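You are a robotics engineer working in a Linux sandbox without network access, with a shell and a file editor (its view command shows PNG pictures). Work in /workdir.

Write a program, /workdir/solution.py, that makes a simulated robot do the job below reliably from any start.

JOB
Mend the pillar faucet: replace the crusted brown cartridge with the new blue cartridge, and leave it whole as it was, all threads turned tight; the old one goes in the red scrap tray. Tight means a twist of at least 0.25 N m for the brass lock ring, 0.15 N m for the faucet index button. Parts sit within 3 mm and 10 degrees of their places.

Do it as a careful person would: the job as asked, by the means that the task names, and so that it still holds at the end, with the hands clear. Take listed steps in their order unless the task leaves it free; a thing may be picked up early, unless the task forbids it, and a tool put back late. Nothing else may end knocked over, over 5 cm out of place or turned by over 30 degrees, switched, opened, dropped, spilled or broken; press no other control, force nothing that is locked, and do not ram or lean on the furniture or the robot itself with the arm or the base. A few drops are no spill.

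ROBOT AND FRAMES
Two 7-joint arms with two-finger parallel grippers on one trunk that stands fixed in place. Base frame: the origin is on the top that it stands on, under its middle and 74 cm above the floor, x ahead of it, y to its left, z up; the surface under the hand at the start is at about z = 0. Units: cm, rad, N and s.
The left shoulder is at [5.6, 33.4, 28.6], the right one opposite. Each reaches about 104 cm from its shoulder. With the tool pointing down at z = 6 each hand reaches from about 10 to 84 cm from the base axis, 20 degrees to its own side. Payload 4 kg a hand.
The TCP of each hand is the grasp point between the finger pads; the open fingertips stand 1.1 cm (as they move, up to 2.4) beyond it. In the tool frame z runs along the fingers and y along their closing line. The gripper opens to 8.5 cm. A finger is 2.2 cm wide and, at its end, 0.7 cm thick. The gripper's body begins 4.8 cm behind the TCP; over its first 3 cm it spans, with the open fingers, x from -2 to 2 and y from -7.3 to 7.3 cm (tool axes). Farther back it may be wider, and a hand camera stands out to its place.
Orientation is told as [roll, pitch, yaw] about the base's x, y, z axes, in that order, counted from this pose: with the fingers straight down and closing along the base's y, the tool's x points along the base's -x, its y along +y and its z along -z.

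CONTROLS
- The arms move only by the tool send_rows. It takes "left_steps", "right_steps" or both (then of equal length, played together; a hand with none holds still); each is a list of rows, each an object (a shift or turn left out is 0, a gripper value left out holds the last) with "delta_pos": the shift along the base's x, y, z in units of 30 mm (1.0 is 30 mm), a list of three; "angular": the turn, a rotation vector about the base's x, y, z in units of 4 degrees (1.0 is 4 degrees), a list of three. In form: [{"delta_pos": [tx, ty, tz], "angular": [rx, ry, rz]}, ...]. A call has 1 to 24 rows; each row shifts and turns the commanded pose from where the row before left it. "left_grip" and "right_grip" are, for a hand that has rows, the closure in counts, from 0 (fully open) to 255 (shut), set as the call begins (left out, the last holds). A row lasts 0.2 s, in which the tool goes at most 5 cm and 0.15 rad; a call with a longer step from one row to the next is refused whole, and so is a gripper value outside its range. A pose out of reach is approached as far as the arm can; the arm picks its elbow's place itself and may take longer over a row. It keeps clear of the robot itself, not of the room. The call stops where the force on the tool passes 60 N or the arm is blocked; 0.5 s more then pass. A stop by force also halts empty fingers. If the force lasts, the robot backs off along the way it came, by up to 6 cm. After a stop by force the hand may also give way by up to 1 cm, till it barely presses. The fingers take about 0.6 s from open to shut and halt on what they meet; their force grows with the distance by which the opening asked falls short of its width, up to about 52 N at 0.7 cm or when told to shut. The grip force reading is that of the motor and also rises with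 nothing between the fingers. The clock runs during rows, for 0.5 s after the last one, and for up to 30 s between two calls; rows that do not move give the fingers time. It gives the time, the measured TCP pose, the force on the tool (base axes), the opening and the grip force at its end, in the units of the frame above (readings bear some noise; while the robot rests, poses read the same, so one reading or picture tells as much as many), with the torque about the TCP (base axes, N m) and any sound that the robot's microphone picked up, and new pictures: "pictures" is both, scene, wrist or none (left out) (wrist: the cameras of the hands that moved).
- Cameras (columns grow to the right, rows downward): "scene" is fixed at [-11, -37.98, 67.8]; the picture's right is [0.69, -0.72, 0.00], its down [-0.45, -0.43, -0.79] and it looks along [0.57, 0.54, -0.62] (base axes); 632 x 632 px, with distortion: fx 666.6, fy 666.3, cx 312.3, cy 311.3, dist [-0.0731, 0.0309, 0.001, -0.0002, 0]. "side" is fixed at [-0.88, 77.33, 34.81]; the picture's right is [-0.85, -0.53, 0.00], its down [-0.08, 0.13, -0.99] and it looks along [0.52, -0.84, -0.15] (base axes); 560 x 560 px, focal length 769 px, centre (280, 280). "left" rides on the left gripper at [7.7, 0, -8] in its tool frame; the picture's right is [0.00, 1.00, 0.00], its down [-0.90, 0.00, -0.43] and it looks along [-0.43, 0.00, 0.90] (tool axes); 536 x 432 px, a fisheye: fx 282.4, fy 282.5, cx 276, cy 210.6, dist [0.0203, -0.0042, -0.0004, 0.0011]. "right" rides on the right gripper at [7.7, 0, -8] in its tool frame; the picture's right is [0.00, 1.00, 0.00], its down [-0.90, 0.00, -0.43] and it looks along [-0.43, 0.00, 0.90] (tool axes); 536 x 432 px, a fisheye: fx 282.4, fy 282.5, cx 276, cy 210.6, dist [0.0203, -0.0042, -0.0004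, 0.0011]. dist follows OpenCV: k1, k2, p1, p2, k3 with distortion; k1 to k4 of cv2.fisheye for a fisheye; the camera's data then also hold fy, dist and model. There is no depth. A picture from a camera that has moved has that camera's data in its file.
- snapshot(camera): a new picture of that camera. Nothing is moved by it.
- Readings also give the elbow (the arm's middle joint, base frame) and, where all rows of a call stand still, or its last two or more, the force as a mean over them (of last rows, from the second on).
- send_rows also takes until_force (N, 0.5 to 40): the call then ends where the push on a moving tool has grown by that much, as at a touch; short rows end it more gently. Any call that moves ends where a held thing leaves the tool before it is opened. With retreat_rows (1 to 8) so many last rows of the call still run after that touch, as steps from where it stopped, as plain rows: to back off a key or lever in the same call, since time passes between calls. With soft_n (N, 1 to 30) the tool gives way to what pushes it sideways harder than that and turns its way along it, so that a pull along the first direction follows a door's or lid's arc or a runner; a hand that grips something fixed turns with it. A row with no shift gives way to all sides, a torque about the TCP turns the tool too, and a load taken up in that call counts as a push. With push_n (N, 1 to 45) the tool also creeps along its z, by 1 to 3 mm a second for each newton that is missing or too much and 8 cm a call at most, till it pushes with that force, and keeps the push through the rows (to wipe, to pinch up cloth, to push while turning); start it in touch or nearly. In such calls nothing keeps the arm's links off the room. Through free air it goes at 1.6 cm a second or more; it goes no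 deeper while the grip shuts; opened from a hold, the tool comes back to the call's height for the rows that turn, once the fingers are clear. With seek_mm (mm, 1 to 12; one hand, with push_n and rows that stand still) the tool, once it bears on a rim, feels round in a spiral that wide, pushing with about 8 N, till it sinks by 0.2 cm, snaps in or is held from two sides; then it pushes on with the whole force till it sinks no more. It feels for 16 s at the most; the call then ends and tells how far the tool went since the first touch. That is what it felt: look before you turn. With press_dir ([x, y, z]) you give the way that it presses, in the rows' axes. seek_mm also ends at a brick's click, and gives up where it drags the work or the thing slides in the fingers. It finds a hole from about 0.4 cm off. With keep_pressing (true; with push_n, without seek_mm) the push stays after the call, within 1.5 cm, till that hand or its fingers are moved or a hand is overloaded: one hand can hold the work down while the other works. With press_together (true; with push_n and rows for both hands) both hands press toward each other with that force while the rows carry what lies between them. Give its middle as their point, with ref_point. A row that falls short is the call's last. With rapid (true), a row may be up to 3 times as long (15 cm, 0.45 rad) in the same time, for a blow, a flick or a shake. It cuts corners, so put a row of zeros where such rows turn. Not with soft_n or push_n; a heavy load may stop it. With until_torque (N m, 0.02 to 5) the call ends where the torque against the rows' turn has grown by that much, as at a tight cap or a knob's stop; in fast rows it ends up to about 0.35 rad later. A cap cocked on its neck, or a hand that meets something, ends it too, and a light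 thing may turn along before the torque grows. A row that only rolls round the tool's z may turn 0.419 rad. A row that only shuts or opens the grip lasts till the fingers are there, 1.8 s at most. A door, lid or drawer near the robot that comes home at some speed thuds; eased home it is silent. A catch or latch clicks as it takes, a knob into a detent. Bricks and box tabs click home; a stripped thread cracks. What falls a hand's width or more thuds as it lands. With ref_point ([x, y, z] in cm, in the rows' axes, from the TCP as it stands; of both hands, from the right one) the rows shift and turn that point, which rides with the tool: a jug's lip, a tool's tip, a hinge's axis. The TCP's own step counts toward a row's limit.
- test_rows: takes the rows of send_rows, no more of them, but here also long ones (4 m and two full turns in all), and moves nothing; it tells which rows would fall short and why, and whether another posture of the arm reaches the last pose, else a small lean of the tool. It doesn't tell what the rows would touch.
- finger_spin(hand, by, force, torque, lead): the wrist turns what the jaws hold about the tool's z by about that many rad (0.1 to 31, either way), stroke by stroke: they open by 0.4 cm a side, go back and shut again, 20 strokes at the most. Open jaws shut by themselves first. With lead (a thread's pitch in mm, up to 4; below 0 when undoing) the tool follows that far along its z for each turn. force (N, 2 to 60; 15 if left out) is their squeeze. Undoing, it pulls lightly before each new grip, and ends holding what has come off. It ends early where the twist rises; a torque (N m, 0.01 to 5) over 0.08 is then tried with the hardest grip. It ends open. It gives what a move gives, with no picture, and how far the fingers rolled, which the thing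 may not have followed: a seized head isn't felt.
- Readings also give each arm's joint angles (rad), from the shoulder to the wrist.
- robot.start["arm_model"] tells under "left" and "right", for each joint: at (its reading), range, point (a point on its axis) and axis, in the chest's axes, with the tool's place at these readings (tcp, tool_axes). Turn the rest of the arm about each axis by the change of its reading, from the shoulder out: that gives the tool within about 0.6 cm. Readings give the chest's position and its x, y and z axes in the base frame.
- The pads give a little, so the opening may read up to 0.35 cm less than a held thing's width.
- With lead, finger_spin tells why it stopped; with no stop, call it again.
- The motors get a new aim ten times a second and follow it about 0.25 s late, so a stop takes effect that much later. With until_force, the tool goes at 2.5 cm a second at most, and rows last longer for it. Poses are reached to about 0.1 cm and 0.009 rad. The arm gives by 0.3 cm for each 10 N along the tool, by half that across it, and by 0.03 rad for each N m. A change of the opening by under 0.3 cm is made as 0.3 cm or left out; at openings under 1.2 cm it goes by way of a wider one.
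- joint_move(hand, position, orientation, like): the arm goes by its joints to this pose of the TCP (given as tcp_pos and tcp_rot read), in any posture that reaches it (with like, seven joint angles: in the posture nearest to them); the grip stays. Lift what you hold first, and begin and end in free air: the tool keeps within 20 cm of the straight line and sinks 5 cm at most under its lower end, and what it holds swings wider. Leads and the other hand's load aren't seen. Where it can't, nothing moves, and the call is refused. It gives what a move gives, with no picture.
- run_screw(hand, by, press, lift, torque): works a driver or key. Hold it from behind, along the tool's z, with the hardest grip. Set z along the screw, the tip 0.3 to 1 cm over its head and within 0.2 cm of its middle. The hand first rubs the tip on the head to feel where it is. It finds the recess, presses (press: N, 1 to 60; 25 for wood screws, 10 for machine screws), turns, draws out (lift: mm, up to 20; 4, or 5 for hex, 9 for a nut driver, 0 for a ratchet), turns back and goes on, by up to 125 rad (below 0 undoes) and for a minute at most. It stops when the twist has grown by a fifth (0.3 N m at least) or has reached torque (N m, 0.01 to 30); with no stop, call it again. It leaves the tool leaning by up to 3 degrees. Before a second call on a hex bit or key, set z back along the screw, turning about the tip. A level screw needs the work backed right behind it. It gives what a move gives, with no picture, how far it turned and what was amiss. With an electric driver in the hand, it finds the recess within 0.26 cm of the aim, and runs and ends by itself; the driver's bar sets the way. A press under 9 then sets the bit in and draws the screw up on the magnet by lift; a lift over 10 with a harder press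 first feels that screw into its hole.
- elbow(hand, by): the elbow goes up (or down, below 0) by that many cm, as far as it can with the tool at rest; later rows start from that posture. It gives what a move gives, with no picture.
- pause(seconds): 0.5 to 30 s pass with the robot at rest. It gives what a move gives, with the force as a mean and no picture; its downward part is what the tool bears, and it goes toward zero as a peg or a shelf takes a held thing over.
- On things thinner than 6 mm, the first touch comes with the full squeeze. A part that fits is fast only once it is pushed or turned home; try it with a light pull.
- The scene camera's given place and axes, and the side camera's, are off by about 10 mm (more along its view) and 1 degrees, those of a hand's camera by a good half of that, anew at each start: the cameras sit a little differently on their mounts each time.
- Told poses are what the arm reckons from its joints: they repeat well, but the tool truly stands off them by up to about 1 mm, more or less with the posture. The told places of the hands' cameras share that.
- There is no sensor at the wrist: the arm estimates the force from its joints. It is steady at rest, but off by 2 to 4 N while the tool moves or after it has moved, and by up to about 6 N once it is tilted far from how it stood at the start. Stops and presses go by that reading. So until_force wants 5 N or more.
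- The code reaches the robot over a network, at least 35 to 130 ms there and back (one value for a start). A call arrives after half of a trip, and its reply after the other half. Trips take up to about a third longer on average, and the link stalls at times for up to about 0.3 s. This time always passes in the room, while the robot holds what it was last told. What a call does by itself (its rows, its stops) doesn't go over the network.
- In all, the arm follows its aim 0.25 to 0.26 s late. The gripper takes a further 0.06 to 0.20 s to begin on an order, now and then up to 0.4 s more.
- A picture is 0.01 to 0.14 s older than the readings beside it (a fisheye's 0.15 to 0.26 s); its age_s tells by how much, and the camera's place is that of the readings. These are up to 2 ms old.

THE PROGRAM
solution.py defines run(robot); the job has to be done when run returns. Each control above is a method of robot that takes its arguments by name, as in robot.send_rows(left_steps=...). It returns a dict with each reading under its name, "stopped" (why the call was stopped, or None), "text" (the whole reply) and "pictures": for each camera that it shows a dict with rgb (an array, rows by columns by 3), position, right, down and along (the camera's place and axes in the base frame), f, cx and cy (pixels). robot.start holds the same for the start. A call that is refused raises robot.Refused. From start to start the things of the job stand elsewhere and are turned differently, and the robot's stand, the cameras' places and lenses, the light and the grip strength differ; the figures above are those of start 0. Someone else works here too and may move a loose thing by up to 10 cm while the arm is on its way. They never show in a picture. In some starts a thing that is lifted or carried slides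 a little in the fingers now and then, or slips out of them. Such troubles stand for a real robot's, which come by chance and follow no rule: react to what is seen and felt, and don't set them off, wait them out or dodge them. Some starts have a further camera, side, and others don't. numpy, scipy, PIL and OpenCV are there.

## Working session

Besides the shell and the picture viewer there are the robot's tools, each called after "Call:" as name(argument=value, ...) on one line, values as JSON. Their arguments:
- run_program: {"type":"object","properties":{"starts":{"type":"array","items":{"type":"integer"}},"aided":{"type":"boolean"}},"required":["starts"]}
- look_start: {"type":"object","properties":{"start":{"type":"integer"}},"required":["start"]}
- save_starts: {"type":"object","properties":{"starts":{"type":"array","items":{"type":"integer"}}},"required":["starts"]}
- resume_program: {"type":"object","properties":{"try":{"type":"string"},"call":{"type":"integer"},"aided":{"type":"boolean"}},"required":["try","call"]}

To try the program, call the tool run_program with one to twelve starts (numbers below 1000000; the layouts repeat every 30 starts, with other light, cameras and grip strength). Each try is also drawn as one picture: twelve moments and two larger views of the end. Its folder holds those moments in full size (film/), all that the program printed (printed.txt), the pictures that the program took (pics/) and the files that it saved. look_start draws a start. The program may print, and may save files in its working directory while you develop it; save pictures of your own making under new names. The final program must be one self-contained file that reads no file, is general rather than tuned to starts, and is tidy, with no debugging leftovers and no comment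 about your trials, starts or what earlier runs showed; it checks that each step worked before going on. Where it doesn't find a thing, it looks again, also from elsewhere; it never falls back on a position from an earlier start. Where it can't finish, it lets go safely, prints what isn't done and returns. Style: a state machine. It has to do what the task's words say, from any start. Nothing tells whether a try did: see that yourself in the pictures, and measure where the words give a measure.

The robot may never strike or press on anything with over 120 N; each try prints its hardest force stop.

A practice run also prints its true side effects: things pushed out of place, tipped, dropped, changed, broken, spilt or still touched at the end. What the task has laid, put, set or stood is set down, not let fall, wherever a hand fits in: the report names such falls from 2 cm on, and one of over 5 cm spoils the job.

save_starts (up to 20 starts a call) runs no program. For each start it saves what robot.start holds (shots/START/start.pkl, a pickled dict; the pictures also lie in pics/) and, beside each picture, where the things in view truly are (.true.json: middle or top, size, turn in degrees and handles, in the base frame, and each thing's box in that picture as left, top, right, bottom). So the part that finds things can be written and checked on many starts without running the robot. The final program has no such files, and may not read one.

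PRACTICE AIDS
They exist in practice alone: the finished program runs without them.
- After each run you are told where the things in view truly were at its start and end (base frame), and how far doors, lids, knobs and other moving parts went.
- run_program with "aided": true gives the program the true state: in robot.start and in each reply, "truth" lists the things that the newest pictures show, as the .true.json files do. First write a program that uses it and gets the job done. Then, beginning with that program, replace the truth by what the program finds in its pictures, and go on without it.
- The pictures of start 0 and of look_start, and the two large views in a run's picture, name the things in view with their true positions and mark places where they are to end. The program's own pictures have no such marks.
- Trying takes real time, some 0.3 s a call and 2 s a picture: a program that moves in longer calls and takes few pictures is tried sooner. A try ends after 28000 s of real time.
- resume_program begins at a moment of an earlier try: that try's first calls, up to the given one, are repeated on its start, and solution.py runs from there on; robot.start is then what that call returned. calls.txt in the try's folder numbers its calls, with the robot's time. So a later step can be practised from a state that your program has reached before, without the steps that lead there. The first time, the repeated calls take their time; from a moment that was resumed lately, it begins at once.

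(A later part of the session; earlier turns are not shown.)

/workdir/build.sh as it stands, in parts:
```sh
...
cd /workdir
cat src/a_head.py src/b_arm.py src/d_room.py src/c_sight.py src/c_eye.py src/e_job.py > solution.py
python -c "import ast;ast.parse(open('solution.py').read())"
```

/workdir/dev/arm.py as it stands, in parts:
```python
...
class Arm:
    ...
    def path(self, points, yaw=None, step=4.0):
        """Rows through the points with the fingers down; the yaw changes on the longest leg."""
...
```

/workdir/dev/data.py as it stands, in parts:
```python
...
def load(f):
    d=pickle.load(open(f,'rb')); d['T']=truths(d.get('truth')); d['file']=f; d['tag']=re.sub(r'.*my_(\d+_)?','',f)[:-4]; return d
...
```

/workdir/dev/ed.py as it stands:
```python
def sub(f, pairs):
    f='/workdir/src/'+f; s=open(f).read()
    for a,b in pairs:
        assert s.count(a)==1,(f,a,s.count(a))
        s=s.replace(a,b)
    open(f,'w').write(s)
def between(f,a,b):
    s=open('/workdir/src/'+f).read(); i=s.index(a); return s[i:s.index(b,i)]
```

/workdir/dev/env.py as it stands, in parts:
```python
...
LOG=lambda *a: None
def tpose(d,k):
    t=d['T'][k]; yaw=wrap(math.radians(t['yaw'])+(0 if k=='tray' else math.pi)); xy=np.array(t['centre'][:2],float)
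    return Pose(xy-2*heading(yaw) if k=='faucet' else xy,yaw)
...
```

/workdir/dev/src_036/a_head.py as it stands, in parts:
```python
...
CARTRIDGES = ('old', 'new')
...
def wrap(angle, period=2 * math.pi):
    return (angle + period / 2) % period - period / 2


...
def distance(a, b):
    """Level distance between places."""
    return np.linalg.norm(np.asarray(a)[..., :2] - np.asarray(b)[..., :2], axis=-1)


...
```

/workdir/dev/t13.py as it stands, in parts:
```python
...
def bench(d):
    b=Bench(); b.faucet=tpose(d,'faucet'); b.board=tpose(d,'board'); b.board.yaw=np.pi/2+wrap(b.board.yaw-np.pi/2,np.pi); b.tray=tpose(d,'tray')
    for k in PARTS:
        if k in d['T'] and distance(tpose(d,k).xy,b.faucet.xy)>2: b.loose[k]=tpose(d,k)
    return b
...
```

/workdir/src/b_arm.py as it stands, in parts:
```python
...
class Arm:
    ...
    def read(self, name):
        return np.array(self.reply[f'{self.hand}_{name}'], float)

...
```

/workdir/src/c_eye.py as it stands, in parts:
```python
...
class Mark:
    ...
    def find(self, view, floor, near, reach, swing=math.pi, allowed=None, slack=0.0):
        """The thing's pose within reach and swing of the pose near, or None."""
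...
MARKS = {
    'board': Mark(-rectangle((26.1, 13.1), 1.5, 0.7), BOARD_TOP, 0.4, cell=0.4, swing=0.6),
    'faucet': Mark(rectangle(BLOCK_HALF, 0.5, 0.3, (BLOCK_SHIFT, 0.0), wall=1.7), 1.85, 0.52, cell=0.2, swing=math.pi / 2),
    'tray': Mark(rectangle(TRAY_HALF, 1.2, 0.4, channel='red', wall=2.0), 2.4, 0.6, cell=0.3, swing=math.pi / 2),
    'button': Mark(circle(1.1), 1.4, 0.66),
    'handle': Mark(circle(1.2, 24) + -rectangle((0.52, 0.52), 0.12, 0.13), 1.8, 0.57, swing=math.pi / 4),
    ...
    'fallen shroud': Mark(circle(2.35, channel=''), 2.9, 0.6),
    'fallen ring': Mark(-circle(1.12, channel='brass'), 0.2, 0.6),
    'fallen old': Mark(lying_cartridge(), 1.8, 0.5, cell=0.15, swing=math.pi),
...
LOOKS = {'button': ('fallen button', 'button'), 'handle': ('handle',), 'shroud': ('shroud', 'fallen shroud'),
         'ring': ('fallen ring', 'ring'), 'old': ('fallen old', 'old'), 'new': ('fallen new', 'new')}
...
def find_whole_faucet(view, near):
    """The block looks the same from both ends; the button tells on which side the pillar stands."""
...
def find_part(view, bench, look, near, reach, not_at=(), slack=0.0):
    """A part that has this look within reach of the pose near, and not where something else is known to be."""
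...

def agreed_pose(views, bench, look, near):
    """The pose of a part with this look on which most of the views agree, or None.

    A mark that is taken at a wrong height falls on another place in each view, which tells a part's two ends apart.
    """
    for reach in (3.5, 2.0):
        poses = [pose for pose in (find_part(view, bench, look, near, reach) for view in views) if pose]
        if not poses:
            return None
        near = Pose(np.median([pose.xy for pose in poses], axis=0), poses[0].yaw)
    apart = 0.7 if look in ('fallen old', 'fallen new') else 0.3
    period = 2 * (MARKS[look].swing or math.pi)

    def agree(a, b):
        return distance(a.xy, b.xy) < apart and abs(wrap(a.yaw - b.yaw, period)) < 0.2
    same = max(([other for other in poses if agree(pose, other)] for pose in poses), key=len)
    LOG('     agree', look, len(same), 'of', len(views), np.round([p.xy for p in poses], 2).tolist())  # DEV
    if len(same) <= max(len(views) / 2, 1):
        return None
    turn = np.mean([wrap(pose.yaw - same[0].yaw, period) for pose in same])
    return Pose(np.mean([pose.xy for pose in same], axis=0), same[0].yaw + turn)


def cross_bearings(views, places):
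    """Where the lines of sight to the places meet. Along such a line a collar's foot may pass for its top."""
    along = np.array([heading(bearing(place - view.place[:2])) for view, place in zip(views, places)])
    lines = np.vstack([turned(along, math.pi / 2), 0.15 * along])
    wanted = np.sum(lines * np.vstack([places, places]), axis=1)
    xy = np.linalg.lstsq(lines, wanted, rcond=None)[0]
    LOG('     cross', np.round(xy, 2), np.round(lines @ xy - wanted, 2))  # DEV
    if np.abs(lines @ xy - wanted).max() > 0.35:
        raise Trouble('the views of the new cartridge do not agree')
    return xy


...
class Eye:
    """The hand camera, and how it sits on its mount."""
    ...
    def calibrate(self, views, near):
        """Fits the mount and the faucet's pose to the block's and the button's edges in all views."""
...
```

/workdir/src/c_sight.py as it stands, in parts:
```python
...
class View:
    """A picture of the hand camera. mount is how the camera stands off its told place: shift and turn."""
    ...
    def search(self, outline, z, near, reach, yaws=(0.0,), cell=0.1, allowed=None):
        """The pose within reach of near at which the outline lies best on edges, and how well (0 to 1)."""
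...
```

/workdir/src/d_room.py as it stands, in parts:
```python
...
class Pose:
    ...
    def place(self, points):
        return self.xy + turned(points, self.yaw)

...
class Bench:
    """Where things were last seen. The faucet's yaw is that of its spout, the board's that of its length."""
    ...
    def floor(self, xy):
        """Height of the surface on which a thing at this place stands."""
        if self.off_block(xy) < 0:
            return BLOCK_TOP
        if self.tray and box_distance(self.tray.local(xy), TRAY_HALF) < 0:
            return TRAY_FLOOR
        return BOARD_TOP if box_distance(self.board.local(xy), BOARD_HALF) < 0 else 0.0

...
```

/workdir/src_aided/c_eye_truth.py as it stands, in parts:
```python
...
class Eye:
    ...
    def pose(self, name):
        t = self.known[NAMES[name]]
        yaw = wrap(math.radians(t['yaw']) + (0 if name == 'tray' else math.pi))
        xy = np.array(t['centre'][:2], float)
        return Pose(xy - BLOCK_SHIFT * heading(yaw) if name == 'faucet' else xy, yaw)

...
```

```bash
cd /workdir && cat dev/data.py; cat > dev/t23.py <<'E'
from env import *
import env, json
from PIL import Image
def pic(r,n):
    d=json.load(open(f'{r}/pics/{n:03d}_right.json')); d['rgb']=np.array(Image.open(f'{r}/pics/{n:03d}_right.png').convert('RGB')); d['file']=f'{r}_{n}.pkl'; return d
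class A: pass
r='runs/037_start109'
eye=Eye(None)
views=[View(pic(r,n),eye.mount) for n in (8,12,17,22,27)]
f=find_whole_faucet(views[0],np.array([29.,8.]))
b=Bench(); b.faucet=eye.calibrate(views,f); b.board=MARKS['board'].find(views[0],0.0,Pose(f.xy,math.pi/2),22.)
print(eye.mount,b.faucet,b.board)
env.LOG=print
for ns in ((362,365,370,373,377),(426,429,433,436,440),(488,491,495,498,502)):
    ds=[pic(r,n) for n in ns]; vs=[View(d,eye.mount) for d in ds]
    g=find_part(vs[0],b,'ring',Pose(vs[0].place[:2]),15) or find_part(vs[0],b,'fallen ring',Pose(vs[0].place[:2]),15)
    print([v.place.round(1) for v in vs])
    for look in LOOKS['ring']: print(look,agreed_pose(vs,b,look,g))
E
python dev/t23.py
```

```text
import pickle,glob,sys,numpy as np,re,math,os
NAMES = {'button': 'faucet index button', 'handle': 'cross handle', 'shroud': 'faucet bell shroud', 'ring': 'brass lock ring',
         'old': 'crusted brown cartridge', 'new': 'new blue cartridge', 'tray': 'red scrap tray', 'board': 'grey work board',
         'faucet': 'pillar faucet on its stone block'}
def truths(tr): return {k:t for k,n in NAMES.items() for t in (tr or []) if t['name']==n and 'centre' in t}
def load(f):
    d=pickle.load(open(f,'rb')); d['T']=truths(d.get('truth')); d['file']=f; d['tag']=re.sub(r'.*my_(\d+_)?','',f)[:-4]; return d
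def run(r,pat='*'): return [load(f) for f in sorted(glob.glob(f'{r}/my_{pat}.pkl'))]
[-4.17973737e-01  7.96239359e-01  8.89439030e-01  4.72912154e-03
  4.90984113e-04 -5.21735516e-03] Pose(xy=array([23.21536624,  6.89234002]), yaw=np.float64(1.584956933585638)) Pose(xy=array([28.09173257,  8.4097795 ]), yaw=np.float64(1.5061330567514943))
     find ring [31.13 28.02] 0.0 fit 0.89 
[array([25.1, 26.8, 26.9]), array([31.4, 34. , 26.9]), array([36.3, 32.3, 26.9]), array([38.5, 27.6, 26.9]), array([34. , 20.8, 26.9])]
     find fallen ring [31.64 28.09] 0.0 fit 0.92 
     find fallen ring [31.24 27.59] 0.0 fit 0.92 
     find fallen ring [31.04 27.69] 0.0 fit 0.92 
     find fallen ring [30.84 27.99] 0.0 fit 0.92 
     find fallen ring [31.14 28.29] 0.0 fit 0.91 
     find fallen ring [31.62 28.04] 0.0 fit 0.92 
     find fallen ring [31.22 27.64] 0.0 fit 0.92 
     find fallen ring [31.02 27.74] 0.0 fit 0.92 
     find fallen ring [30.82 27.94] 0.0 fit 0.92 
     find fallen ring [31.12 28.34] 0.0 fit 0.91 
     agree fallen ring 3 of 5 [[31.59, 28.06], [31.23, 27.62], [31.0, 27.7], [30.85, 27.94], [31.12, 28.31]]
fallen ring Pose(xy=array([31.0257385, 27.7522964]), yaw=np.float64(1.8279776737881159e-09))
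     find ring [31.14 27.99] 0.0 fit 0.89 
     find ring [31.24 28.09] 0.0 fit 0.89 
     find ring [31.34 27.99] 0.0 fit 0.89 
     find ring [31.34 27.89] 0.0 fit 0.89 
     find ring [31.34 27.79] 0.0 fit 0.88 
     find ring [31.19 27.99] 0.0 fit 0.89 
     find ring [31.29 28.09] 0.0 fit 0.89 
     find ring [31.29 27.99] 0.0 fit 0.89 
     find ring [31.29 27.89] 0.0 fit 0.88 
     find ring [31.29 27.79] 0.0 fit 0.89 
     agree ring 5 of 5 [[31.14, 27.98], [31.23, 28.05], [31.34, 28.01], [31.34, 27.93], [31.29, 27.81]]
ring Pose(xy=array([31.26827481, 27.95612737]), yaw=np.float64(2.7827939816601693e-09))
     find ring [32.53 24.76] 0.0 fit 0.81 
[array([26.7, 27.6, 26.9]), array([30.5, 31. , 26.9]), array([35.7, 30.7, 26.9]), array([38.8, 21.7, 26.9]), array([35. , 18.3, 26.9])]
     find fallen ring [32.72 24.67] -0.0 fit 0.89 
     find fallen ring [32.72 24.67] -0.0 fit 0.89 
     find fallen ring [32.72 24.67] -0.0 fit 0.89 
     find fallen ring [32.72 24.57] -0.0 fit 0.88 
     find fallen ring [32.72 24.57] -0.0 fit 0.89 
     find fallen ring [32.7  24.66] -0.0 fit 0.89 
     find fallen ring [32.7  24.66] -0.0 fit 0.89 
     find fallen ring [32.7  24.66] -0.0 fit 0.89 
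     find fallen ring [32.7  24.66] -0.0 fit 0.88 
     find fallen ring [32.7  24.56] -0.0 fit 0.89 
     agree fallen ring 5 of 5 [[32.69, 24.66], [32.69, 24.68], [32.7, 24.66], [32.7, 24.61], [32.68, 24.61]]
fallen ring Pose(xy=array([32.68999711, 24.64374348]), yaw=np.float64(-1.0015371569842267e-09))
     find ring [32.52 24.77] -0.0 fit 0.81 
     find ring [32.62 24.87] -0.0 fit 0.79 
     find ring [32.72 24.77] -0.0 fit 0.73 
     find ring [32.82 24.57] -0.0 fit 0.76 
     find ring [32.72 24.47] -0.0 fit 0.77 
     find ring [32.5  24.67] -0.0 fit 0.81 
     find ring [32.6  24.87] -0.0 fit 0.79 
     find ring [32.7  24.77] -0.0 fit 0.73 
     find ring [32.9  24.57] -0.0 fit 0.77 
     find ring [32.7  24.47] -0.0 fit 0.77 
     agree ring 5 of 5 [[32.62, 24.67], [32.67, 24.72], [32.71, 24.71], [32.76, 24.58], [32.7, 24.54]]
ring Pose(xy=array([32.69021672, 24.6449502 ]), yaw=np.float64(-1.7959253502751775e-09))
     find ring [32.64 24.7 ] 0.0 fit 0.89 
[array([26.7, 22.4, 27. ]), array([27.1, 27.5, 27. ]), array([36. , 30.6, 27. ]), array([39.1, 21.6, 26.9]), array([35.3, 18.2, 26.8])]
     find fallen ring [33.06 24.9 ] 0.0 fit 0.91 
     find fallen ring [33.06 24.6 ] 0.0 fit 0.92 
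     find fallen ring [32.56 24.4 ] 0.0 fit 0.92 
     find fallen ring [32.36 24.9 ] 0.0 fit 0.92 
     find fallen ring [32.66 25.1 ] 0.0 fit 0.91 
     find fallen ring [33.1  24.87] 0.0 fit 0.91 
     find fallen ring [33.   24.57] 0.0 fit 0.92 
     find fallen ring [32.5  24.37] 0.0 fit 0.92 
     find fallen ring [32.4  24.87] 0.0 fit 0.92 
     find fallen ring [32.6  25.07] 0.0 fit 0.92 
     agree fallen ring 1 of 5 [[33.09, 24.87], [33.04, 24.56], [32.54, 24.38], [32.37, 24.88], [32.6, 25.06]]
fallen ring None
     find ring [32.66 24.7 ] 0.0 fit 0.89 
     find ring [32.66 24.8 ] 0.0 fit 0.89 
     find ring [32.76 24.8 ] 0.0 fit 0.89 
     find ring [32.76 24.7 ] 0.0 fit 0.88 
     find ring [32.76 24.6 ] 0.0 fit 0.89 
     find ring [32.67 24.7 ] 0.0 fit 0.89 
     find ring [32.67 24.8 ] 0.0 fit 0.89 
     find ring [32.77 24.8 ] 0.0 fit 0.89 
     find ring [32.77 24.7 ] 0.0 fit 0.89 
     find ring [32.77 24.6 ] 0.0 fit 0.89 
     agree ring 5 of 5 [[32.66, 24.7], [32.62, 24.75], [32.77, 24.78], [32.8, 24.65], [32.77, 24.6]]
ring Pose(xy=array([32.72402319, 24.69659281]), yaw=np.float64(2.19139970314403e-09))
```

```bash
cd /workdir && cp -r src dev/src_037 && python - <<'E'
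import sys; sys.path.insert(0,'dev')
from ed import sub
s=open('src/c_eye.py').read()
i=s.index('def agreed_pose'); j=s.index('def cross_bearings')
print(s[i:j])
E
ls runs/*/my_*_locate_*.pkl | wc -l; ls runs/*/my_*_locate_*.pkl | sed 's/.*_locate_//' | sort | uniq -c; cat dev/ed.py
```

```text
def agreed_pose(views, bench, look, near):
    """The pose of a part with this look on which most of the views agree, or None.

    A mark that is taken at a wrong height falls on another place in each view, which tells a part's two ends apart.
    """
    for reach in (3.5, 2.0):
        poses = [pose for pose in (find_part(view, bench, look, near, reach) for view in views) if pose]
        if not poses:
            return None
        near = Pose(np.median([pose.xy for pose in poses], axis=0), poses[0].yaw)
    apart = 0.7 if look in ('fallen old', 'fallen new') else 0.3
    period = 2 * (MARKS[look].swing or math.pi)

    def agree(a, b):
        return distance(a.xy, b.xy) < apart and abs(wrap(a.yaw - b.yaw, period)) < 0.2
    same = max(([other for other in poses if agree(pose, other)] for pose in poses), key=len)
    LOG('     agree', look, len(same), 'of', len(views), np.round([p.xy for p in poses], 2).tolist())  # DEV
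    if len(same) <= max(len(views) / 2, 1):
        return None
    turn = np.mean([wrap(pose.yaw - same[0].yaw, period) for pose in same])
    return Pose(np.mean([pose.xy for pose in same], axis=0), same[0].yaw + turn)



836
    132 button.pkl
      6 handle.pkl
    165 new.pkl
    245 old.pkl
    107 ring.pkl
    181 shroud.pkl
def sub(f, pairs):
    f='/workdir/src/'+f; s=open(f).read()
    for a,b in pairs:
        assert s.count(a)==1,(f,a,s.count(a))
        s=s.replace(a,b)
    open(f,'w').write(s)
def between(f,a,b):
    s=open('/workdir/src/'+f).read(); i=s.index(a); return s[i:s.index(b,i)]
```

```bash
cd /workdir && python - <<'E'
import sys; sys.path.insert(0,'dev')
from ed import sub,between
old=between('c_eye.py','def agreed_pose','def cross_bearings')
new='''def agreed_pose(views, bench, look, near):
    """The pose of a part with this look on which most of the views agree, or None."""
    name, mark = look.split()[-1], MARKS[look]
    for reach in (3.5, 2.0):
        sights = [(view, pose) for view in views if (pose := find_part(view, bench, look, near, reach))]
        if not sights:
            return None
        near = Pose(np.median([pose.xy for _, pose in sights], axis=0), sights[0][1].yaw)
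    apart = 0.7 if look in ('fallen old', 'fallen new') else 0.3
    period = 2 * (mark.swing or math.pi)

    def agree(a, b):
        return distance(a.xy, b.xy) < apart and abs(wrap(a.yaw - b.yaw, period)) < 0.2
    same = max(([(view, other) for view, other in sights if agree(pose, other)] for _, pose in sights), key=len)
    LOG('     agree', look, len(same), 'of', len(views), np.round([p.xy for _, p in sights], 2).tolist())  # DEV
    if len(same) <= max(len(views) / 2, 1):
        return None
    LOG('     height', look, round(height_error(same, bench.floor(near.xy) + mark.height), 2))  # DEV
    if name not in CARTRIDGES and abs(height_error(same, bench.floor(near.xy) + mark.height)) > 0.8:
        return None
    poses = [pose for _, pose in same]
    turn = np.mean([wrap(pose.yaw - poses[0].yaw, period) for pose in poses])
    return Pose(np.mean([pose.xy for pose in poses], axis=0), poses[0].yaw + turn)


def height_error(sights, level):
    """How far over the level the lines of sight to a mark meet. This tells a part's two ends apart."""
    places = np.array([pose.xy for _, pose in sights])
    slants = np.array([(pose.xy - view.place[:2]) / (view.place[2] - level) for view, pose in sights])
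    slants -= slants.mean(axis=0)
    return np.sum(slants * places) / np.sum(slants ** 2)


'''
sub('c_eye.py',[(old,new)])
E
python --version
cat > dev/t24.py <<'E'
from env import *
import env, collections
L=[]; env.LOG=lambda *a: L.append(a)
for r in sorted(glob.glob('runs/0*_start*')):
    fs=[f for f in sorted(glob.glob(r+'/my_*_locate_*.pkl')) if f[:-4].split('_')[-1] in ('ring','shroud','button','handle')]
    if not fs: continue
    T={}
    for f in sorted(glob.glob(r+'/my_*.pkl'))[:12]:
        for k,v in load(f)['T'].items(): T.setdefault(k,v)
    groups=[]
    for f in fs:
        d=load(f); n=int(re.search(r'my_(\d+)',f)[1]); d['n']=n
        if groups and groups[-1][-1]['n']==n-1 and distance(groups[-1][-1]['tcp'],d['tcp'])<0.5: groups[-1].append(d)
        else: groups.append([d])
    for g in groups:
        if len(g)<3: continue
        g=g[-5:]
        k=g[0]['tag'].split('_')[-1]
        TT=dict(T)
        for d in g: TT.update(d['T'])
        seen=any(k in d['T'] for d in g)
        if not seen or not all(x in TT for x in ('faucet','board')): continue
        dd=dict(T=TT); b=Bench(); b.faucet=tpose(dd,'faucet'); b.board=tpose(dd,'board'); b.board.yaw=np.pi/2+wrap(b.board.yaw-np.pi/2,np.pi)
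        if 'tray' in TT: b.tray=tpose(dd,'tray')
        t=tpose(dd,k)
        if distance(t.xy,g[0]['tcp'])>14: continue
        vs=[View(d,d['mount']) for d in g]; o=[]
        for look in LOOKS[k]:
            L.clear(); p=agreed_pose(vs,b,look,t)
            a=[x for x in L if x[0].strip()=='agree']; h=[x for x in L if x[0].strip()=='height']
            o.append(f"{look}: {a[0][2] if a else 0}/{len(vs)} h={h[0][2] if h else '-'} {'OK' if p else ''}")
        print(r[5:],g[0]['n'],k,'tilt',TT[k]['tilt'],'z',TT[k]['centre'][2],'|',' | '.join(o))
E
python dev/t24.py; python dev/t23.py | grep -v "find\|agree"
```

```text
Python 3.13.15
026_start35 8 button tilt 0 z 3.7 | fallen button: 0/5 h=-  | button: 5/5 h=0.06 OK
026_start35 16 button tilt 0 z 3.7 | fallen button: 0/5 h=-  | button: 3/5 h=0.06 OK
026_start35 24 button tilt 0 z 3.7 | fallen button: 0/5 h=-  | button: 3/5 h=0.03 OK
026_start35 32 button tilt 0 z 3.7 | fallen button: 0/4 h=-  | button: 1/4 h=- 
026_start35 36 button tilt 0 z 3.7 | fallen button: 0/5 h=-  | button: 3/5 h=0.01 OK
026_start35 44 button tilt 0 z 3.7 | fallen button: 0/4 h=-  | button: 1/4 h=- 
026_start35 48 button tilt 0 z 3.7 | fallen button: 0/5 h=-  | button: 4/5 h=0.03 OK
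026_start35 56 button tilt 0 z 3.7 | fallen button: 0/4 h=-  | button: 1/4 h=- 
026_start35 60 button tilt 0 z 3.7 | fallen button: 0/5 h=-  | button: 4/5 h=0.02 OK
026_start35 68 button tilt 0 z 3.7 | fallen button: 0/4 h=-  | button: 1/4 h=- 
026_start35 72 button tilt 0 z 3.7 | fallen button: 0/5 h=-  | button: 4/5 h=0.02 OK
026_start35 80 button tilt 0 z 3.7 | fallen button: 0/4 h=-  | button: 1/4 h=- 
026_start35 84 button tilt 0 z 3.7 | fallen button: 0/5 h=-  | button: 3/5 h=0.01 OK
026_start44 9 button tilt 0 z 0.7 | fallen button: 0/5 h=-  | button: 5/5 h=-0.21 OK
027_start35 8 button tilt 0 z 1.5 | fallen button: 0/5 h=-  | button: 5/5 h=-0.1 OK
027_start35 24 shroud tilt 136 z 2.4 | shroud: 0/4 h=-  | fallen shroud: 1/4 h=- 
027_start35 35 shroud tilt 136 z 2.4 | shroud: 0/4 h=-  | fallen shroud: 1/4 h=- 
027_start35 46 shroud tilt 136 z 2.3 | shroud: 0/4 h=-  | fallen shroud: 2/4 h=- 
027_start35 57 shroud tilt 136 z 2.3 | shroud: 0/4 h=-  | fallen shroud: 1/4 h=- 
027_start35 68 shroud tilt 136 z 2.3 | shroud: 0/4 h=-  | fallen shroud: 1/4 h=- 
027_start35 86 shroud tilt 136 z 2.3 | shroud: 0/4 h=-  | fallen shroud: 1/4 h=- 
027_start35 97 shroud tilt 136 z 2.3 | shroud: 0/4 h=-  | fallen shroud: 2/4 h=- 
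027_start46 7 button tilt 0 z 1.5 | fallen button: 1/5 h=-  | button: 5/5 h=-0.14 OK
027_start46 22 shroud tilt 0 z 2.3 | shroud: 4/4 h=-0.39 OK | fallen shroud: 3/4 h=-0.53 OK
027_start46 30 shroud tilt 0 z 2.3 | shroud: 4/4 h=-0.14 OK | fallen shroud: 4/4 h=-0.48 OK
027_start46 38 shroud tilt 0 z 2.3 | shroud: 4/4 h=-0.16 OK | fallen shroud: 4/4 h=-0.48 OK
027_start46 46 shroud tilt 0 z 2.3 | shroud: 5/5 h=-0.14 OK | fallen shroud: 4/5 h=-0.44 OK
027_start46 60 ring tilt 144 z 2.8 | fallen ring: 1/4 h=-  | ring: 1/4 h=- 
027_start46 71 ring tilt 144 z 2.8 | fallen ring: 1/4 h=-  | ring: 1/4 h=- 
027_start46 82 ring tilt 144 z 2.8 | fallen ring: 1/4 h=-  | ring: 1/4 h=- 
027_start46 93 ring tilt 144 z 2.8 | fallen ring: 1/4 h=-  | ring: 2/4 h=- 
027_start46 104 ring tilt 144 z 2.8 | fallen ring: 1/4 h=-  | ring: 1/4 h=- 
027_start46 115 ring tilt 144 z 2.8 | fallen ring: 1/4 h=-  | ring: 1/4 h=- 
027_start46 126 ring tilt 144 z 2.8 | fallen ring: 1/4 h=-  | ring: 1/4 h=- 
027_start46 136 ring tilt 144 z 2.8 | fallen ring: 1/4 h=-  | ring: 1/4 h=- 
029_start22 9 button tilt 180 z 1.5 | fallen button: 5/5 h=-0.26 OK | button: 0/5 h=- 
029_start22 18 button tilt 0 z 1.5 | fallen button: 0/5 h=-  | button: 5/5 h=-0.06 OK
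029_start22 34 shroud tilt 180 z 2.3 | shroud: 0/5 h=-  | fallen shroud: 4/5 h=-0.12 OK
029_start22 43 shroud tilt 0 z 2.3 | shroud: 5/5 h=-0.22 OK | fallen shroud: 4/5 h=-0.49 OK
029_start8 18 ring tilt 180 z 1.7 | fallen ring: 5/5 h=-0.05 OK | ring: 5/5 h=-0.28 OK
029_start8 27 ring tilt 0 z 1.7 | fallen ring: 2/5 h=-  | ring: 5/5 h=-0.33 OK
032_start60 33 ring tilt 0 z 1.7 | fallen ring: 1/5 h=-  | ring: 5/5 h=-0.31 OK
032_start65 37 shroud tilt 0 z 2.3 | shroud: 5/5 h=-0.19 OK | fallen shroud: 3/5 h=-0.65 OK
032_start65 57 button tilt 180 z 1.5 | fallen button: 5/5 h=-0.43 OK | button: 0/5 h=- 
032_start65 65 button tilt 180 z 1.5 | fallen button: 5/5 h=-0.35 OK | button: 0/5 h=- 
032_start65 74 button tilt 0 z 1.5 | fallen button: 0/5 h=-  | button: 5/5 h=-0.1 OK
032_start69 37 shroud tilt 0 z 2.3 | shroud: 5/5 h=-0.26 OK | fallen shroud: 4/5 h=-0.58 OK
033_start63 41 handle tilt 0 z 1.7 | handle: 5/5 h=-0.01 OK
033_start72 37 shroud tilt 0 z 2.3 | shroud: 5/5 h=-0.31 OK | fallen shroud: 5/5 h=-0.53 OK
036_start91 39 shroud tilt 0 z 2.3 | shroud: 5/5 h=-0.13 OK | fallen shroud: 4/5 h=-0.64 OK
036_start95 61 button tilt 0 z 1.5 | fallen button: 0/5 h=-  | button: 5/5 h=-0.13 OK
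036_start97 35 ring tilt 0 z 1.7 | fallen ring: 1/5 h=-  | ring: 5/5 h=-0.29 OK
036_start99 39 shroud tilt 0 z 2.3 | shroud: 5/5 h=-0.22 OK | fallen shroud: 4/5 h=-0.7 OK
038_start113 42 ring tilt 0 z 1.7 | fallen ring: 1/5 h=-  | ring: 5/5 h=-0.34 OK
[-4.17973737e-01  7.96239359e-01  8.89439030e-01  4.72912154e-03
  4.90984113e-04 -5.21735516e-03] Pose(xy=array([23.21536624,  6.89234002]), yaw=np.float64(1.584956933585638)) Pose(xy=array([28.09173257,  8.4097795 ]), yaw=np.float64(1.5061330567514943))
[array([25.1, 26.8, 26.9]), array([31.4, 34. , 26.9]), array([36.3, 32.3, 26.9]), array([38.5, 27.6, 26.9]), array([34. , 20.8, 26.9])]
     height fallen ring 1.29
fallen ring None
     height ring -0.41
ring Pose(xy=array([31.26827481, 27.95612737]), yaw=np.float64(2.7827939816601693e-09))
[array([26.7, 27.6, 26.9]), array([30.5, 31. , 26.9]), array([35.7, 30.7, 26.9]), array([38.8, 21.7, 26.9]), array([35. , 18.3, 26.9])]
     height fallen ring -0.09
fallen ring Pose(xy=array([32.68999711, 24.64374348]), yaw=np.float64(-1.0015371569842267e-09))
     height ring -0.31
ring Pose(xy=array([32.69021672, 24.6449502 ]), yaw=np.float64(-1.7959253502751775e-09))
[array([26.7, 22.4, 27. ]), array([27.1, 27.5, 27. ]), array([36. , 30.6, 27. ]), array([39.1, 21.6, 26.9]), array([35.3, 18.2, 26.8])]
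fallen ring None
     height ring -0.35
ring Pose(xy=array([32.72402319, 24.69659281]), yaw=np.float64(2.19139970314403e-09))
```

```bash
cd /workdir && python - <<'E'
def show(r,a,b):
    L=[l.split() for l in open(f'runs/{r}/calls.txt')]
    print(r,' '.join(f"{L[i][0]}:{float(L[i][1])-float(L[i-1][1]):.1f}{'' if L[i][3]=='send_rows' else L[i][3][:3]}" for i in range(a-1,b)))
for a,b in ((95,112),(175,195),(251,273),(381,398),(412,432)): show('037_start105',a,b)
show('037_start113',173,195); show('037_start113',255,281); show('037_start113',340,367)
E
grep -n "== place_new" -A48 runs/038_start105/my_log.txt | grep -v "  T \|find" | cut -c1-190 | head -60
```

```text
037_start105 95:0.0sna 96:0.9 97:0.8 98:3.6 99:1.3 100:3.8 101:5.0 102:3.3 103:1.9 104:2.2 105:1.5 106:4.9 107:1.6 108:1.8 109:4.8 110:8.1joi 111:2.2 112:1.6elb
037_start105 175:0.1sna 176:0.9 177:0.8 178:2.7 179:1.0 180:1.4 181:2.9 182:4.8 183:3.3 184:2.0 185:2.1 186:1.2 187:5.4 188:3.7 189:1.0 190:1.8 191:4.9 192:6.5joi 193:2.0 194:1.9 195:0.0sna
037_start105 251:0.1sna 252:0.8 253:1.0 254:2.9 255:3.7 256:0.8 257:1.2 258:0.7 259:1.2 260:3.4 261:1.1 262:1.2 263:1.2 264:1.1 265:1.2 266:1.2 267:1.1 268:0.9 269:1.3 270:1.2 271:4.6 272:1.2 273:0.0sna
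037_start105 381:0.0sna 382:0.9 383:5.4 384:3.0 385:1.1 386:1.2 387:1.2 388:3.3 389:1.2 390:1.1 391:1.7 392:0.8 393:0.8 394:3.6 395:1.2 396:1.7 397:1.2 398:0.0sna
037_start105 412:0.0sna 413:0.9 414:4.7 415:1.1 416:1.0 417:1.2 418:3.2 419:1.2 420:1.1 421:1.2 422:1.2 423:1.1 424:1.7 425:1.2 426:1.0 427:0.7 428:3.4 429:1.0 430:1.5 431:1.2 432:0.1sna
037_start113 173:0.1sna 174:0.9 175:0.7 176:2.8 177:1.3 178:5.2 179:1.3elb 180:4.3 181:2.0elb 182:3.6 183:1.9 184:2.1 185:1.2 186:5.3 187:2.0 188:1.8 189:4.1 190:6.9joi 191:1.2 192:0.7 193:0.8 194:1.2 195:0.0sna
037_start113 255:0.1sna 256:0.9 257:0.8 258:1.1 259:4.4 260:0.8 261:1.3 262:0.8 263:1.5 264:1.0 265:1.4 266:5.1 267:1.3elb 268:4.1 269:2.1elb 270:3.5 271:1.7 272:2.1 273:1.2 274:1.0 275:1.7 276:4.0 277:6.9joi 278:1.2 279:1.1 280:1.2 281:0.0sna
037_start113 340:0.0sna 341:1.0 342:0.7 343:1.2 344:5.3 345:2.5 346:0.8 347:1.0 348:0.8 349:2.1 350:1.4 351:5.2 352:1.2elb 353:4.3 354:2.0elb 355:3.3 356:1.9 357:2.1 358:1.2 359:5.3 360:3.8 361:0.7 362:1.8 363:4.1 364:7.0joi 365:1.4 366:1.1 367:0.1sna
375:== place_new
376-[473.1] r n=3 d=[0.0 0.0 8.2] w=-0.00 o=None: p=[18.24 12.67 19.56] rot=[0.005 0.001 0.353] F=[0.5 0.2 -1.8] Tz=0.09 w=0.88 gf=44.8 j7=1.976 e=[18 -15 65]
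377-[478.5] r n=24 d=[2.26 -14.68 0.0] w=-3.24 o=None: p=[20.36 -2.03 19.54] rot=[0.009 0.002 -2.886] F=[0.5 -0.9 -1.1] Tz=0.09 w=0.88 gf=44.5 j7=-0.815 e=[9 -24 70]
378-[479.7] r n=3 d=[0.28 -1.84 0.0] w=-0.40 o=None: p=[20.57 -3.77 19.52] rot=[0.003 0.0 2.99] F=[0.4 0.0 -0.7] Tz=0.03 w=0.88 gf=45.2 j7=-1.155 e=[8 -25 70]
379-[480.9] r n=3 d=[0.0 0.0 0.0] w=0.00 o=None: p=[20.58 -3.76 19.5] rot=[0.005 0.0 2.991] F=[0.5 0.0 -0.5] Tz=0.03 w=0.88 gf=44.5 j7=-1.154 e=[8 -25 70]
380-   look 29
383-   faucet [20.72 -3.8 ] -98.6
385-[481.8] r n=1 d=[0.0 0.02 -1.2] w=0.00 o=None: p=[20.64 -3.8 18.34] rot=[0.003 0.0 2.991] F=[-0.3 -0.2 -0.9] Tz=0.08 w=0.88 gf=44.6 j7=-1.143 e=[8 -24 70]
386-[484.6] r n=12 d=[0.0 0.0 -2.3] w=-0.00 o=None: p=[20.67 -3.78 16.72] rot=[0.005 0.0 2.993] F=[0.9 0.0 1.3] Tz=0.12 w=0.88 gf=44.6 j7=-1.126 e=[8 -23 69]
387-     | stopped in row 11 (right hand): the force on the tool changed by as much as was asked; the commanded pose now lies on the row's line, as far along as 
388-   rests new 0.12
389-[488.3] r n=16 d=[0.0 0.0 -3.02] w=-0.00 o=None: p=[20.68 -3.77 14.41] rot=[0.002 0.002 2.99] F=[-0.8 -3.3 18.0] Tz=0.15 w=0.88 gf=44.6 j7=-1.101 e=[9 -21 69]
390-[489.1] r n=1 d=[0.0 0.0 0.71] w=-0.00 o=None: p=[20.67 -3.77 14.42] rot=[0.002 0.002 2.99] F=[1.8 1.1 -0.4] Tz=0.09 w=0.88 gf=45.1 j7=-1.103 e=[9 -21 69]
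391-== fasten_new
392-[490.1] r n=1 d=[0.0 0.0 0.0] w=0.00 o=3.0: p=[20.63 -3.81 14.39] rot=[0.002 0.002 2.99] F=[-0.3 0.0 -0.5] Tz=0.05 w=3.0 gf=0.0 j7=-1.103 e=[9 -21 69]
393-[490.8] r n=1 d=[0.0 0.0 1.25] w=-0.00 o=None: p=[20.62 -3.83 15.64] rot=[0.002 0.002 2.99] F=[1.2 0.0 -2.0] Tz=0.01 w=2.96 gf=0.1 j7=-1.119 e=[9 -22 69]
394-[492.0] r n=1 d=[0.0 0.0 0.0] w=0.00 o=1.4: p=[20.62 -3.83 15.63] rot=[0.002 0.002 2.99] F=[1.3 0.1 -1.9] Tz=0.01 w=1.4 gf=0.0 j7=-1.119 e=[9 -22 69]
395-[495.3] r n=19 d=[0.0 0.0 -2.2] w=-0.00 o=None: p=[20.62 -3.79 14.4] rot=[0.003 0.002 2.99] F=[1.1 -0.3 1.1] Tz=0.07 w=1.4 gf=0.4 j7=-1.105 e=[9 -21 69]
396-     | stopped in row 14 (right hand): the force on the tool changed by as much as was asked; the commanded pose now lies on the row's line, as far along as 
397-   proud new 0.24
398-[496.5] r n=3 d=[0.0 0.0 -0.3] w=-0.00 o=None: p=[20.63 -3.78 14.37] rot=[0.002 0.002 2.99] F=[0.6 -1.7 7.6] Tz=0.07 w=1.4 gf=0.4 j7=-1.105 e=[9 -21 69]
399-[497.7] r n=3 d=[0.0 0.0 -0.3] w=-0.00 o=None: p=[20.63 -3.77 14.35] rot=[0.002 0.002 2.99] F=[-0.2 -3.2 15.3] Tz=0.08 w=1.4 gf=1.2 j7=-1.105 e=[9 -21 69]
400-[498.8] r n=3 d=[0.0 0.0 -0.3] w=-0.00 o=None: p=[20.64 -3.72 14.33] rot=[0.002 0.002 2.99] F=[-0.8 -4.3 20.5] Tz=0.08 w=1.44 gf=1.9 j7=-1.105 e=[9 -21 69]
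401-[500.0] r n=3 d=[0.0 0.0 -0.3] w=-0.00 o=None: p=[20.65 -3.7 14.32] rot=[0.002 0.002 2.99] F=[-1.6 -5.8 27.8] Tz=0.08 w=1.48 gf=3.8 j7=-1.105 e=[9 -21 69]
402-[501.4] r n=3 d=[0.0 0.0 -0.3] w=-0.00 o=None: p=[20.66 -3.71 14.32] rot=[0.005 -0.003 2.99] F=[-1.2 -6.8 34.9] Tz=0.18 w=1.28 gf=9.0 j7=-1.098 e=[9 -21 69]
403-[502.5] r n=3 d=[0.0 0.0 -0.3] w=-0.00 o=None: p=[20.66 -3.7 14.31] rot=[0.005 -0.002 2.99] F=[-2.2 -8.1 42.2] Tz=0.19 w=1.28 gf=8.2 j7=-1.1 e=[9 -21 69]
404-[503.7] r n=3 d=[0.0 0.0 -0.3] w=-0.00 o=None: p=[20.66 -3.7 14.3] rot=[0.005 -0.002 2.99] F=[-3.1 -9.5 49.5] Tz=0.19 w=1.28 gf=8.2 j7=-1.1 e=[9 -21 69]
405-[504.7] r n=2 d=[0.0 0.0 3.36] w=-0.00 o=None: p=[20.64 -3.77 15.69] rot=[0.005 0.003 2.99] F=[0.7 -0.1 -2.0] Tz=0.05 w=1.4 gf=0.0 j7=-1.129 e=[9 -22 69]
406-     | stopped in row 2 (right hand): the held thing left the tool; the commanded pose is now the measured one
407-[505.5] r n=1 d=[0.08 -0.03 -0.03] w=0.00 o=None: p=[20.7 -3.84 15.66] rot=[0.0 -0.005 2.99] F=[0.4 0.1 -1.9] Tz=0.11 w=1.4 gf=0.0 j7=-1.112 e=[9 -22 69]
408-[508.7] r n=19 d=[0.0 0.0 -2.2] w=0.00 o=None: p=[20.75 -3.8 14.38] rot=[0.0 -0.003 2.99] F=[-0.5 -0.2 1.0] Tz=0.05 w=1.4 gf=0.0 j7=-1.096 e=[9 -21 69]
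409-     | stopped in row 13 (right hand): the force on the tool changed by as much as was asked; the commanded pose now lies on the row's line, as far along as 
410-   proud new 0.22
411-[509.9] r n=3 d=[0.0 0.0 5.12] w=0.00 o=None: p=[20.72 -3.85 19.56] rot=[0.0 -0.003 2.99] F=[0.6 0.1 -0.9] Tz=0.06 w=1.4 gf=0.0 j7=-1.155 e=[8 -25 70]
412-[511.1] r n=3 d=[0.0 0.0 0.0] w=0.00 o=None: p=[20.72 -3.85 19.51] rot=[0.0 -0.003 2.99] F=[0.6 0.1 -0.8] Tz=0.06 w=1.4 gf=0.0 j7=-1.155 e=[8 -25 70]
413-   look 30
415-== pick_ring
416-[515.7] r n=20 d=[12.5 6.13 -0.0] w=2.77 o=6.0: p=[33.33 2.42 19.49] rot=[0.002 -0.002 -0.525] F=[-0.2 -0.4 -1.0] Tz=0.05 w=5.92 gf=0.0 j7=1.614 e=[19 -21 67]
417-[516.9] r n=3 d=[0.0 0.0 0.0] w=0.00 o=None: p=[33.32 2.43 19.47] rot=[0.002 -0.002 -0.525] F=[-0.3 -0.6 -1.1] Tz=0.06 w=5.92 gf=0.0 j7=1.614 e=[19 -21 67]
418-   look 31
421-   seen ring [33.29  2.38] 1383.5
422-[517.8] r n=1 d=[0.07 0.05 0.0] w=0.06 o=6.0: p=[33.39 2.5 19.47] rot=[0.002 -0.003 -0.462] F=[-0.3 -0.4 0.1] Tz=0.02 w=5.92 gf=0.0 j7=1.67 e=[19 -21 67]
423-[523.2] r n=24 d=[0.0 0.0 -11.91] w=-0.00 o=None: p=[33.35 2.42 7.5] rot=[0.002 -0.003 -0.464] F=[0.7 -1.9 0.2] Tz=0.18 w=5.92 gf=0.0 j7=1.625 e=[24 -15 63]
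```

```bash
cd /workdir && cat > solution.py <<'E'
def run(robot):
    s = robot.start
    print([l[:170] for l in s['text'].split('\n') if not l.startswith(('left_', 'chest', 'right_joint', 'right_elbow'))])
E
```

```text
(no output)
```

Call:
resume_program(try="037_start105", call=424, aided=true)

```text
start 105: the program ran to its end; ended at 760 s after 0 calls; force stops 1, the hardest at 60 N; side effects: tp cross is still touched; picture: runs/039_start105/film.png
truly, at the start (base frame, cm): pillar faucet on its stone block middle [20.9, -1.8, 5.4], turned -99.0 degrees; new blue cartridge middle [18.0, 12.6, 4.8], turned 110.0 degrees; cross handle middle [20.6, -3.7, 12.8], turned -99.0 degrees; faucet bell shroud middle [20.6, -3.7, 10.3], turned -99.0 degrees; faucet index button middle [20.6, -3.7, 14.4], turned -99.0 degrees; crusted brown cartridge middle [20.6, -3.7, 10.7], turned -99.0 degrees; red scrap tray top [20.8, -17.4, 1.2], turned -89.0 degrees; left sliding door middle [70.0, 2.0, 29.5], slid to 51.9 (shut 0.0, open 51.9); faucet leaflet middle [50.9, -5.2, 13.3], turned -92.0 degrees; red scrap tray middle [20.8, -17.4, 2.0], turned -89.0 degrees
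truly, at the end (base frame, cm): pillar faucet on its stone block middle [20.7, -2.0, 5.4], turned -100.0 degrees; new blue cartridge middle [20.4, -3.9, 10.7], turned -100.0 degrees; cross handle middle [20.3, -3.9, 12.8], turned -100.0 degrees; faucet bell shroud middle [20.4, -4.0, 10.3], turned -99.0 degrees; faucet index button middle [31.5, -6.5, 1.5], turned -109.0 degrees; crusted brown cartridge middle [22.0, -15.7, 5.1], turned -114.0 degrees; red scrap tray top [20.8, -17.3, 1.2], turned -89.0 degrees; grey work board middle [24.1, -0.3, 0.4], turned -89.0 degrees; red scrap tray middle [20.8, -17.3, 2.0], turned -89.0 degrees; faucet leaflet middle [50.9, -5.2, 13.3], turned -92.0 degrees
truly, parts that move: left sliding door slides from 0 (shut) to 519 (open) mm: 519 at the start, 519 to 519 on the way, 519 at the end
['time: 760.3', 'right_tcp_pos: [20.46, -3.9, 16.17]', 'right_tcp_rot: [0.003, 0.004, -0.965]', 'right_contact_force: [-4.5, -10.4, 43.6]', 'right_mean force: [-4.32, -10.2, 43.39]', 'right_ft_torque: [-0.07, 0.11, 0.09]', 'right_gripper_width: 1.32', 'right_grip_force: 10.2', "right joints allow a turn about the tool's z of: [5.061, -3.491]", 'stops so far: 1, the hardest at 60 N']
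```

Call:
resume_program(try="037_start113", call=186, aided=true)

```text
start 113: the program ran to its end; ended at 355 s after 0 calls; force stops 0; side effects: tp base is still touched; tp old is still touched; picture: runs/040_start113/film.png
truly, at the start (base frame, cm): pillar faucet on its stone block middle [32.3, 7.3, 5.4], turned -89.0 degrees; new blue cartridge middle [21.1, 22.4, 4.8], turned -101.0 degrees; cross handle middle [32.3, 5.3, 12.8], turned -89.0 degrees; faucet bell shroud middle [32.3, 5.3, 10.3], turned -89.0 degrees; faucet index button middle [32.3, 5.3, 14.4], turned -89.0 degrees; red scrap tray top [29.4, -8.5, 1.2], turned -91.0 degrees; faucet leaflet middle [59.4, 6.2, 13.3], turned -91.0 degrees; grey work board middle [33.2, 8.4, 0.4], turned -91.0 degrees; red scrap tray middle [29.4, -8.5, 2.0], turned -91.0 degrees; left sliding door middle [80.0, 17.0, 29.5], slid to 51.9 (shut 0.0, open 51.9)
truly, at the end (base frame, cm): pillar faucet on its stone block middle [32.3, 7.3, 5.4], turned -89.0 degrees; new blue cartridge middle [21.1, 22.4, 4.7], turned -101.0 degrees; cross handle middle [33.0, 21.9, 1.7], turned -105.0 degrees; brass lock ring middle [42.1, -12.3, 1.7], turned -58.0 degrees; faucet bell shroud middle [41.9, 20.6, 2.3], turned -75.0 degrees; faucet index button middle [42.4, -4.4, 1.5], turned -36.0 degrees; crusted brown cartridge middle [32.3, 5.3, 12.2], turned -90.0 degrees; red scrap tray top [29.4, -8.5, 1.2], turned -91.0 degrees; grey work board middle [33.2, 8.4, 0.4], turned -91.0 degrees; red scrap tray middle [29.4, -8.5, 2.0], turned -91.0 degrees; faucet leaflet middle [59.4, 6.2, 13.3], turned -91.0 degrees
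truly, parts that move: left sliding door slides from 0 (shut) to 519 (open) mm: 519 at the start, 519 to 519 on the way, 519 at the end
['time: 354.5', 'right_tcp_pos: [32.35, 5.33, 15.86]', 'right_tcp_rot: [0.0, -0.005, -0.251]', 'right_contact_force: [-0.8, -4.0, 5.5]', 'right_ft_torque: [-0.18, 0.05, 0.04]', 'right_gripper_width: 1.09', 'right_grip_force: 39.9', "right joints allow a turn about the tool's z of: [5.934, -2.094]"]
```

Call:
resume_program(try="037_start113", call=259, aided=true)

```text
start 113: the program ran to its end; ended at 473 s after 0 calls; force stops 0; side effects: tp old is still touched; picture: runs/041_start113/film.png
truly, at the start (base frame, cm): pillar faucet on its stone block middle [32.3, 7.3, 5.4], turned -89.0 degrees; new blue cartridge middle [21.1, 22.4, 4.8], turned -101.0 degrees; cross handle middle [32.3, 5.3, 12.8], turned -89.0 degrees; faucet bell shroud middle [32.3, 5.3, 10.3], turned -89.0 degrees; faucet index button middle [32.3, 5.3, 14.4], turned -89.0 degrees; red scrap tray top [29.4, -8.5, 1.2], turned -91.0 degrees; faucet leaflet middle [59.4, 6.2, 13.3], turned -91.0 degrees; grey work board middle [33.2, 8.4, 0.4], turned -91.0 degrees; red scrap tray middle [29.4, -8.5, 2.0], turned -91.0 degrees; left sliding door middle [80.0, 17.0, 29.5], slid to 51.9 (shut 0.0, open 51.9)
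truly, at the end (base frame, cm): pillar faucet on its stone block middle [32.3, 7.3, 5.4], turned -89.0 degrees; new blue cartridge middle [21.1, 22.4, 4.8], turned -101.0 degrees; cross handle middle [33.0, 21.9, 1.7], turned -105.0 degrees; brass lock ring middle [42.1, -12.3, 1.7], turned -58.0 degrees; faucet bell shroud middle [41.9, 20.6, 2.3], turned -75.0 degrees; faucet index button middle [42.4, -4.4, 1.5], turned -36.0 degrees; crusted brown cartridge middle [32.3, 5.3, 12.2], turned -90.0 degrees; red scrap tray top [29.4, -8.5, 1.2], turned -91.0 degrees; grey work board middle [33.2, 8.4, 0.4], turned -91.0 degrees; red scrap tray middle [29.4, -8.5, 2.0], turned -91.0 degrees; faucet leaflet middle [59.4, 6.2, 13.3], turned -91.0 degrees
truly, parts that move: left sliding door slides from 0 (shut) to 519 (open) mm: 519 at the start, 519 to 519 on the way, 519 at the end
['time: 473.2', 'right_tcp_pos: [32.14, 5.16, 17.4]', 'right_tcp_rot: [-0.005, 0.002, -0.246]', 'right_contact_force: [1.7, 1.3, 2.8]', 'right_ft_torque: [0.05, -0.02, 0.22]', 'right_gripper_width: 1.36', 'right_grip_force: 0.6', "right joints allow a turn about the tool's z of: [5.934, -2.094]", "stopped in row 19 (right hand): the force on the tool changed by as much as was asked; the commanded pose now lies on the row's line, as far along as the tool got"]
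```

Call:
resume_program(try="037_start113", call=273, aided=true)

```text
start 113: the program ran to its end; ended at 501 s after 0 calls; force stops 0; side effects: tp base is still touched; tp old is still touched; picture: runs/042_start113/film.png
truly, at the start (base frame, cm): pillar faucet on its stone block middle [32.3, 7.3, 5.4], turned -89.0 degrees; new blue cartridge middle [21.1, 22.4, 4.8], turned -101.0 degrees; cross handle middle [32.3, 5.3, 12.8], turned -89.0 degrees; faucet bell shroud middle [32.3, 5.3, 10.3], turned -89.0 degrees; faucet index button middle [32.3, 5.3, 14.4], turned -89.0 degrees; red scrap tray top [29.4, -8.5, 1.2], turned -91.0 degrees; faucet leaflet middle [59.4, 6.2, 13.3], turned -91.0 degrees; grey work board middle [33.2, 8.4, 0.4], turned -91.0 degrees; red scrap tray middle [29.4, -8.5, 2.0], turned -91.0 degrees; left sliding door middle [80.0, 17.0, 29.5], slid to 51.9 (shut 0.0, open 51.9)
truly, at the end (base frame, cm): pillar faucet on its stone block middle [32.3, 7.3, 5.4], turned -89.0 degrees; new blue cartridge middle [21.1, 22.4, 4.7], turned -101.0 degrees; cross handle middle [33.0, 21.9, 1.7], turned -105.0 degrees; brass lock ring middle [42.1, -12.3, 1.7], turned -58.0 degrees; faucet bell shroud middle [41.9, 20.6, 2.3], turned -75.0 degrees; faucet index button middle [42.4, -4.4, 1.5], turned -36.0 degrees; crusted brown cartridge middle [32.3, 5.3, 12.2], turned -90.0 degrees; red scrap tray top [29.4, -8.5, 1.2], turned -91.0 degrees; grey work board middle [33.2, 8.4, 0.4], turned -91.0 degrees; red scrap tray middle [29.4, -8.5, 2.0], turned -91.0 degrees; faucet leaflet middle [59.4, 6.2, 13.3], turned -91.0 degrees
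truly, parts that move: left sliding door slides from 0 (shut) to 519 (open) mm: 519 at the start, 519 to 519 on the way, 519 at the end
['time: 501.1', 'right_tcp_pos: [32.28, 5.28, 16.17]', 'right_tcp_rot: [0.003, -0.003, -0.244]', 'right_contact_force: [0.8, 0.0, 1.9]', 'right_mean force: [0.66, 0.03, 1.99]', 'right_ft_torque: [0.24, 0.04, 0.24]', 'right_gripper_width: 1.09', 'right_grip_force: 39.8', "right joints allow a turn about the tool's z of: [5.934, -2.094]"]
```

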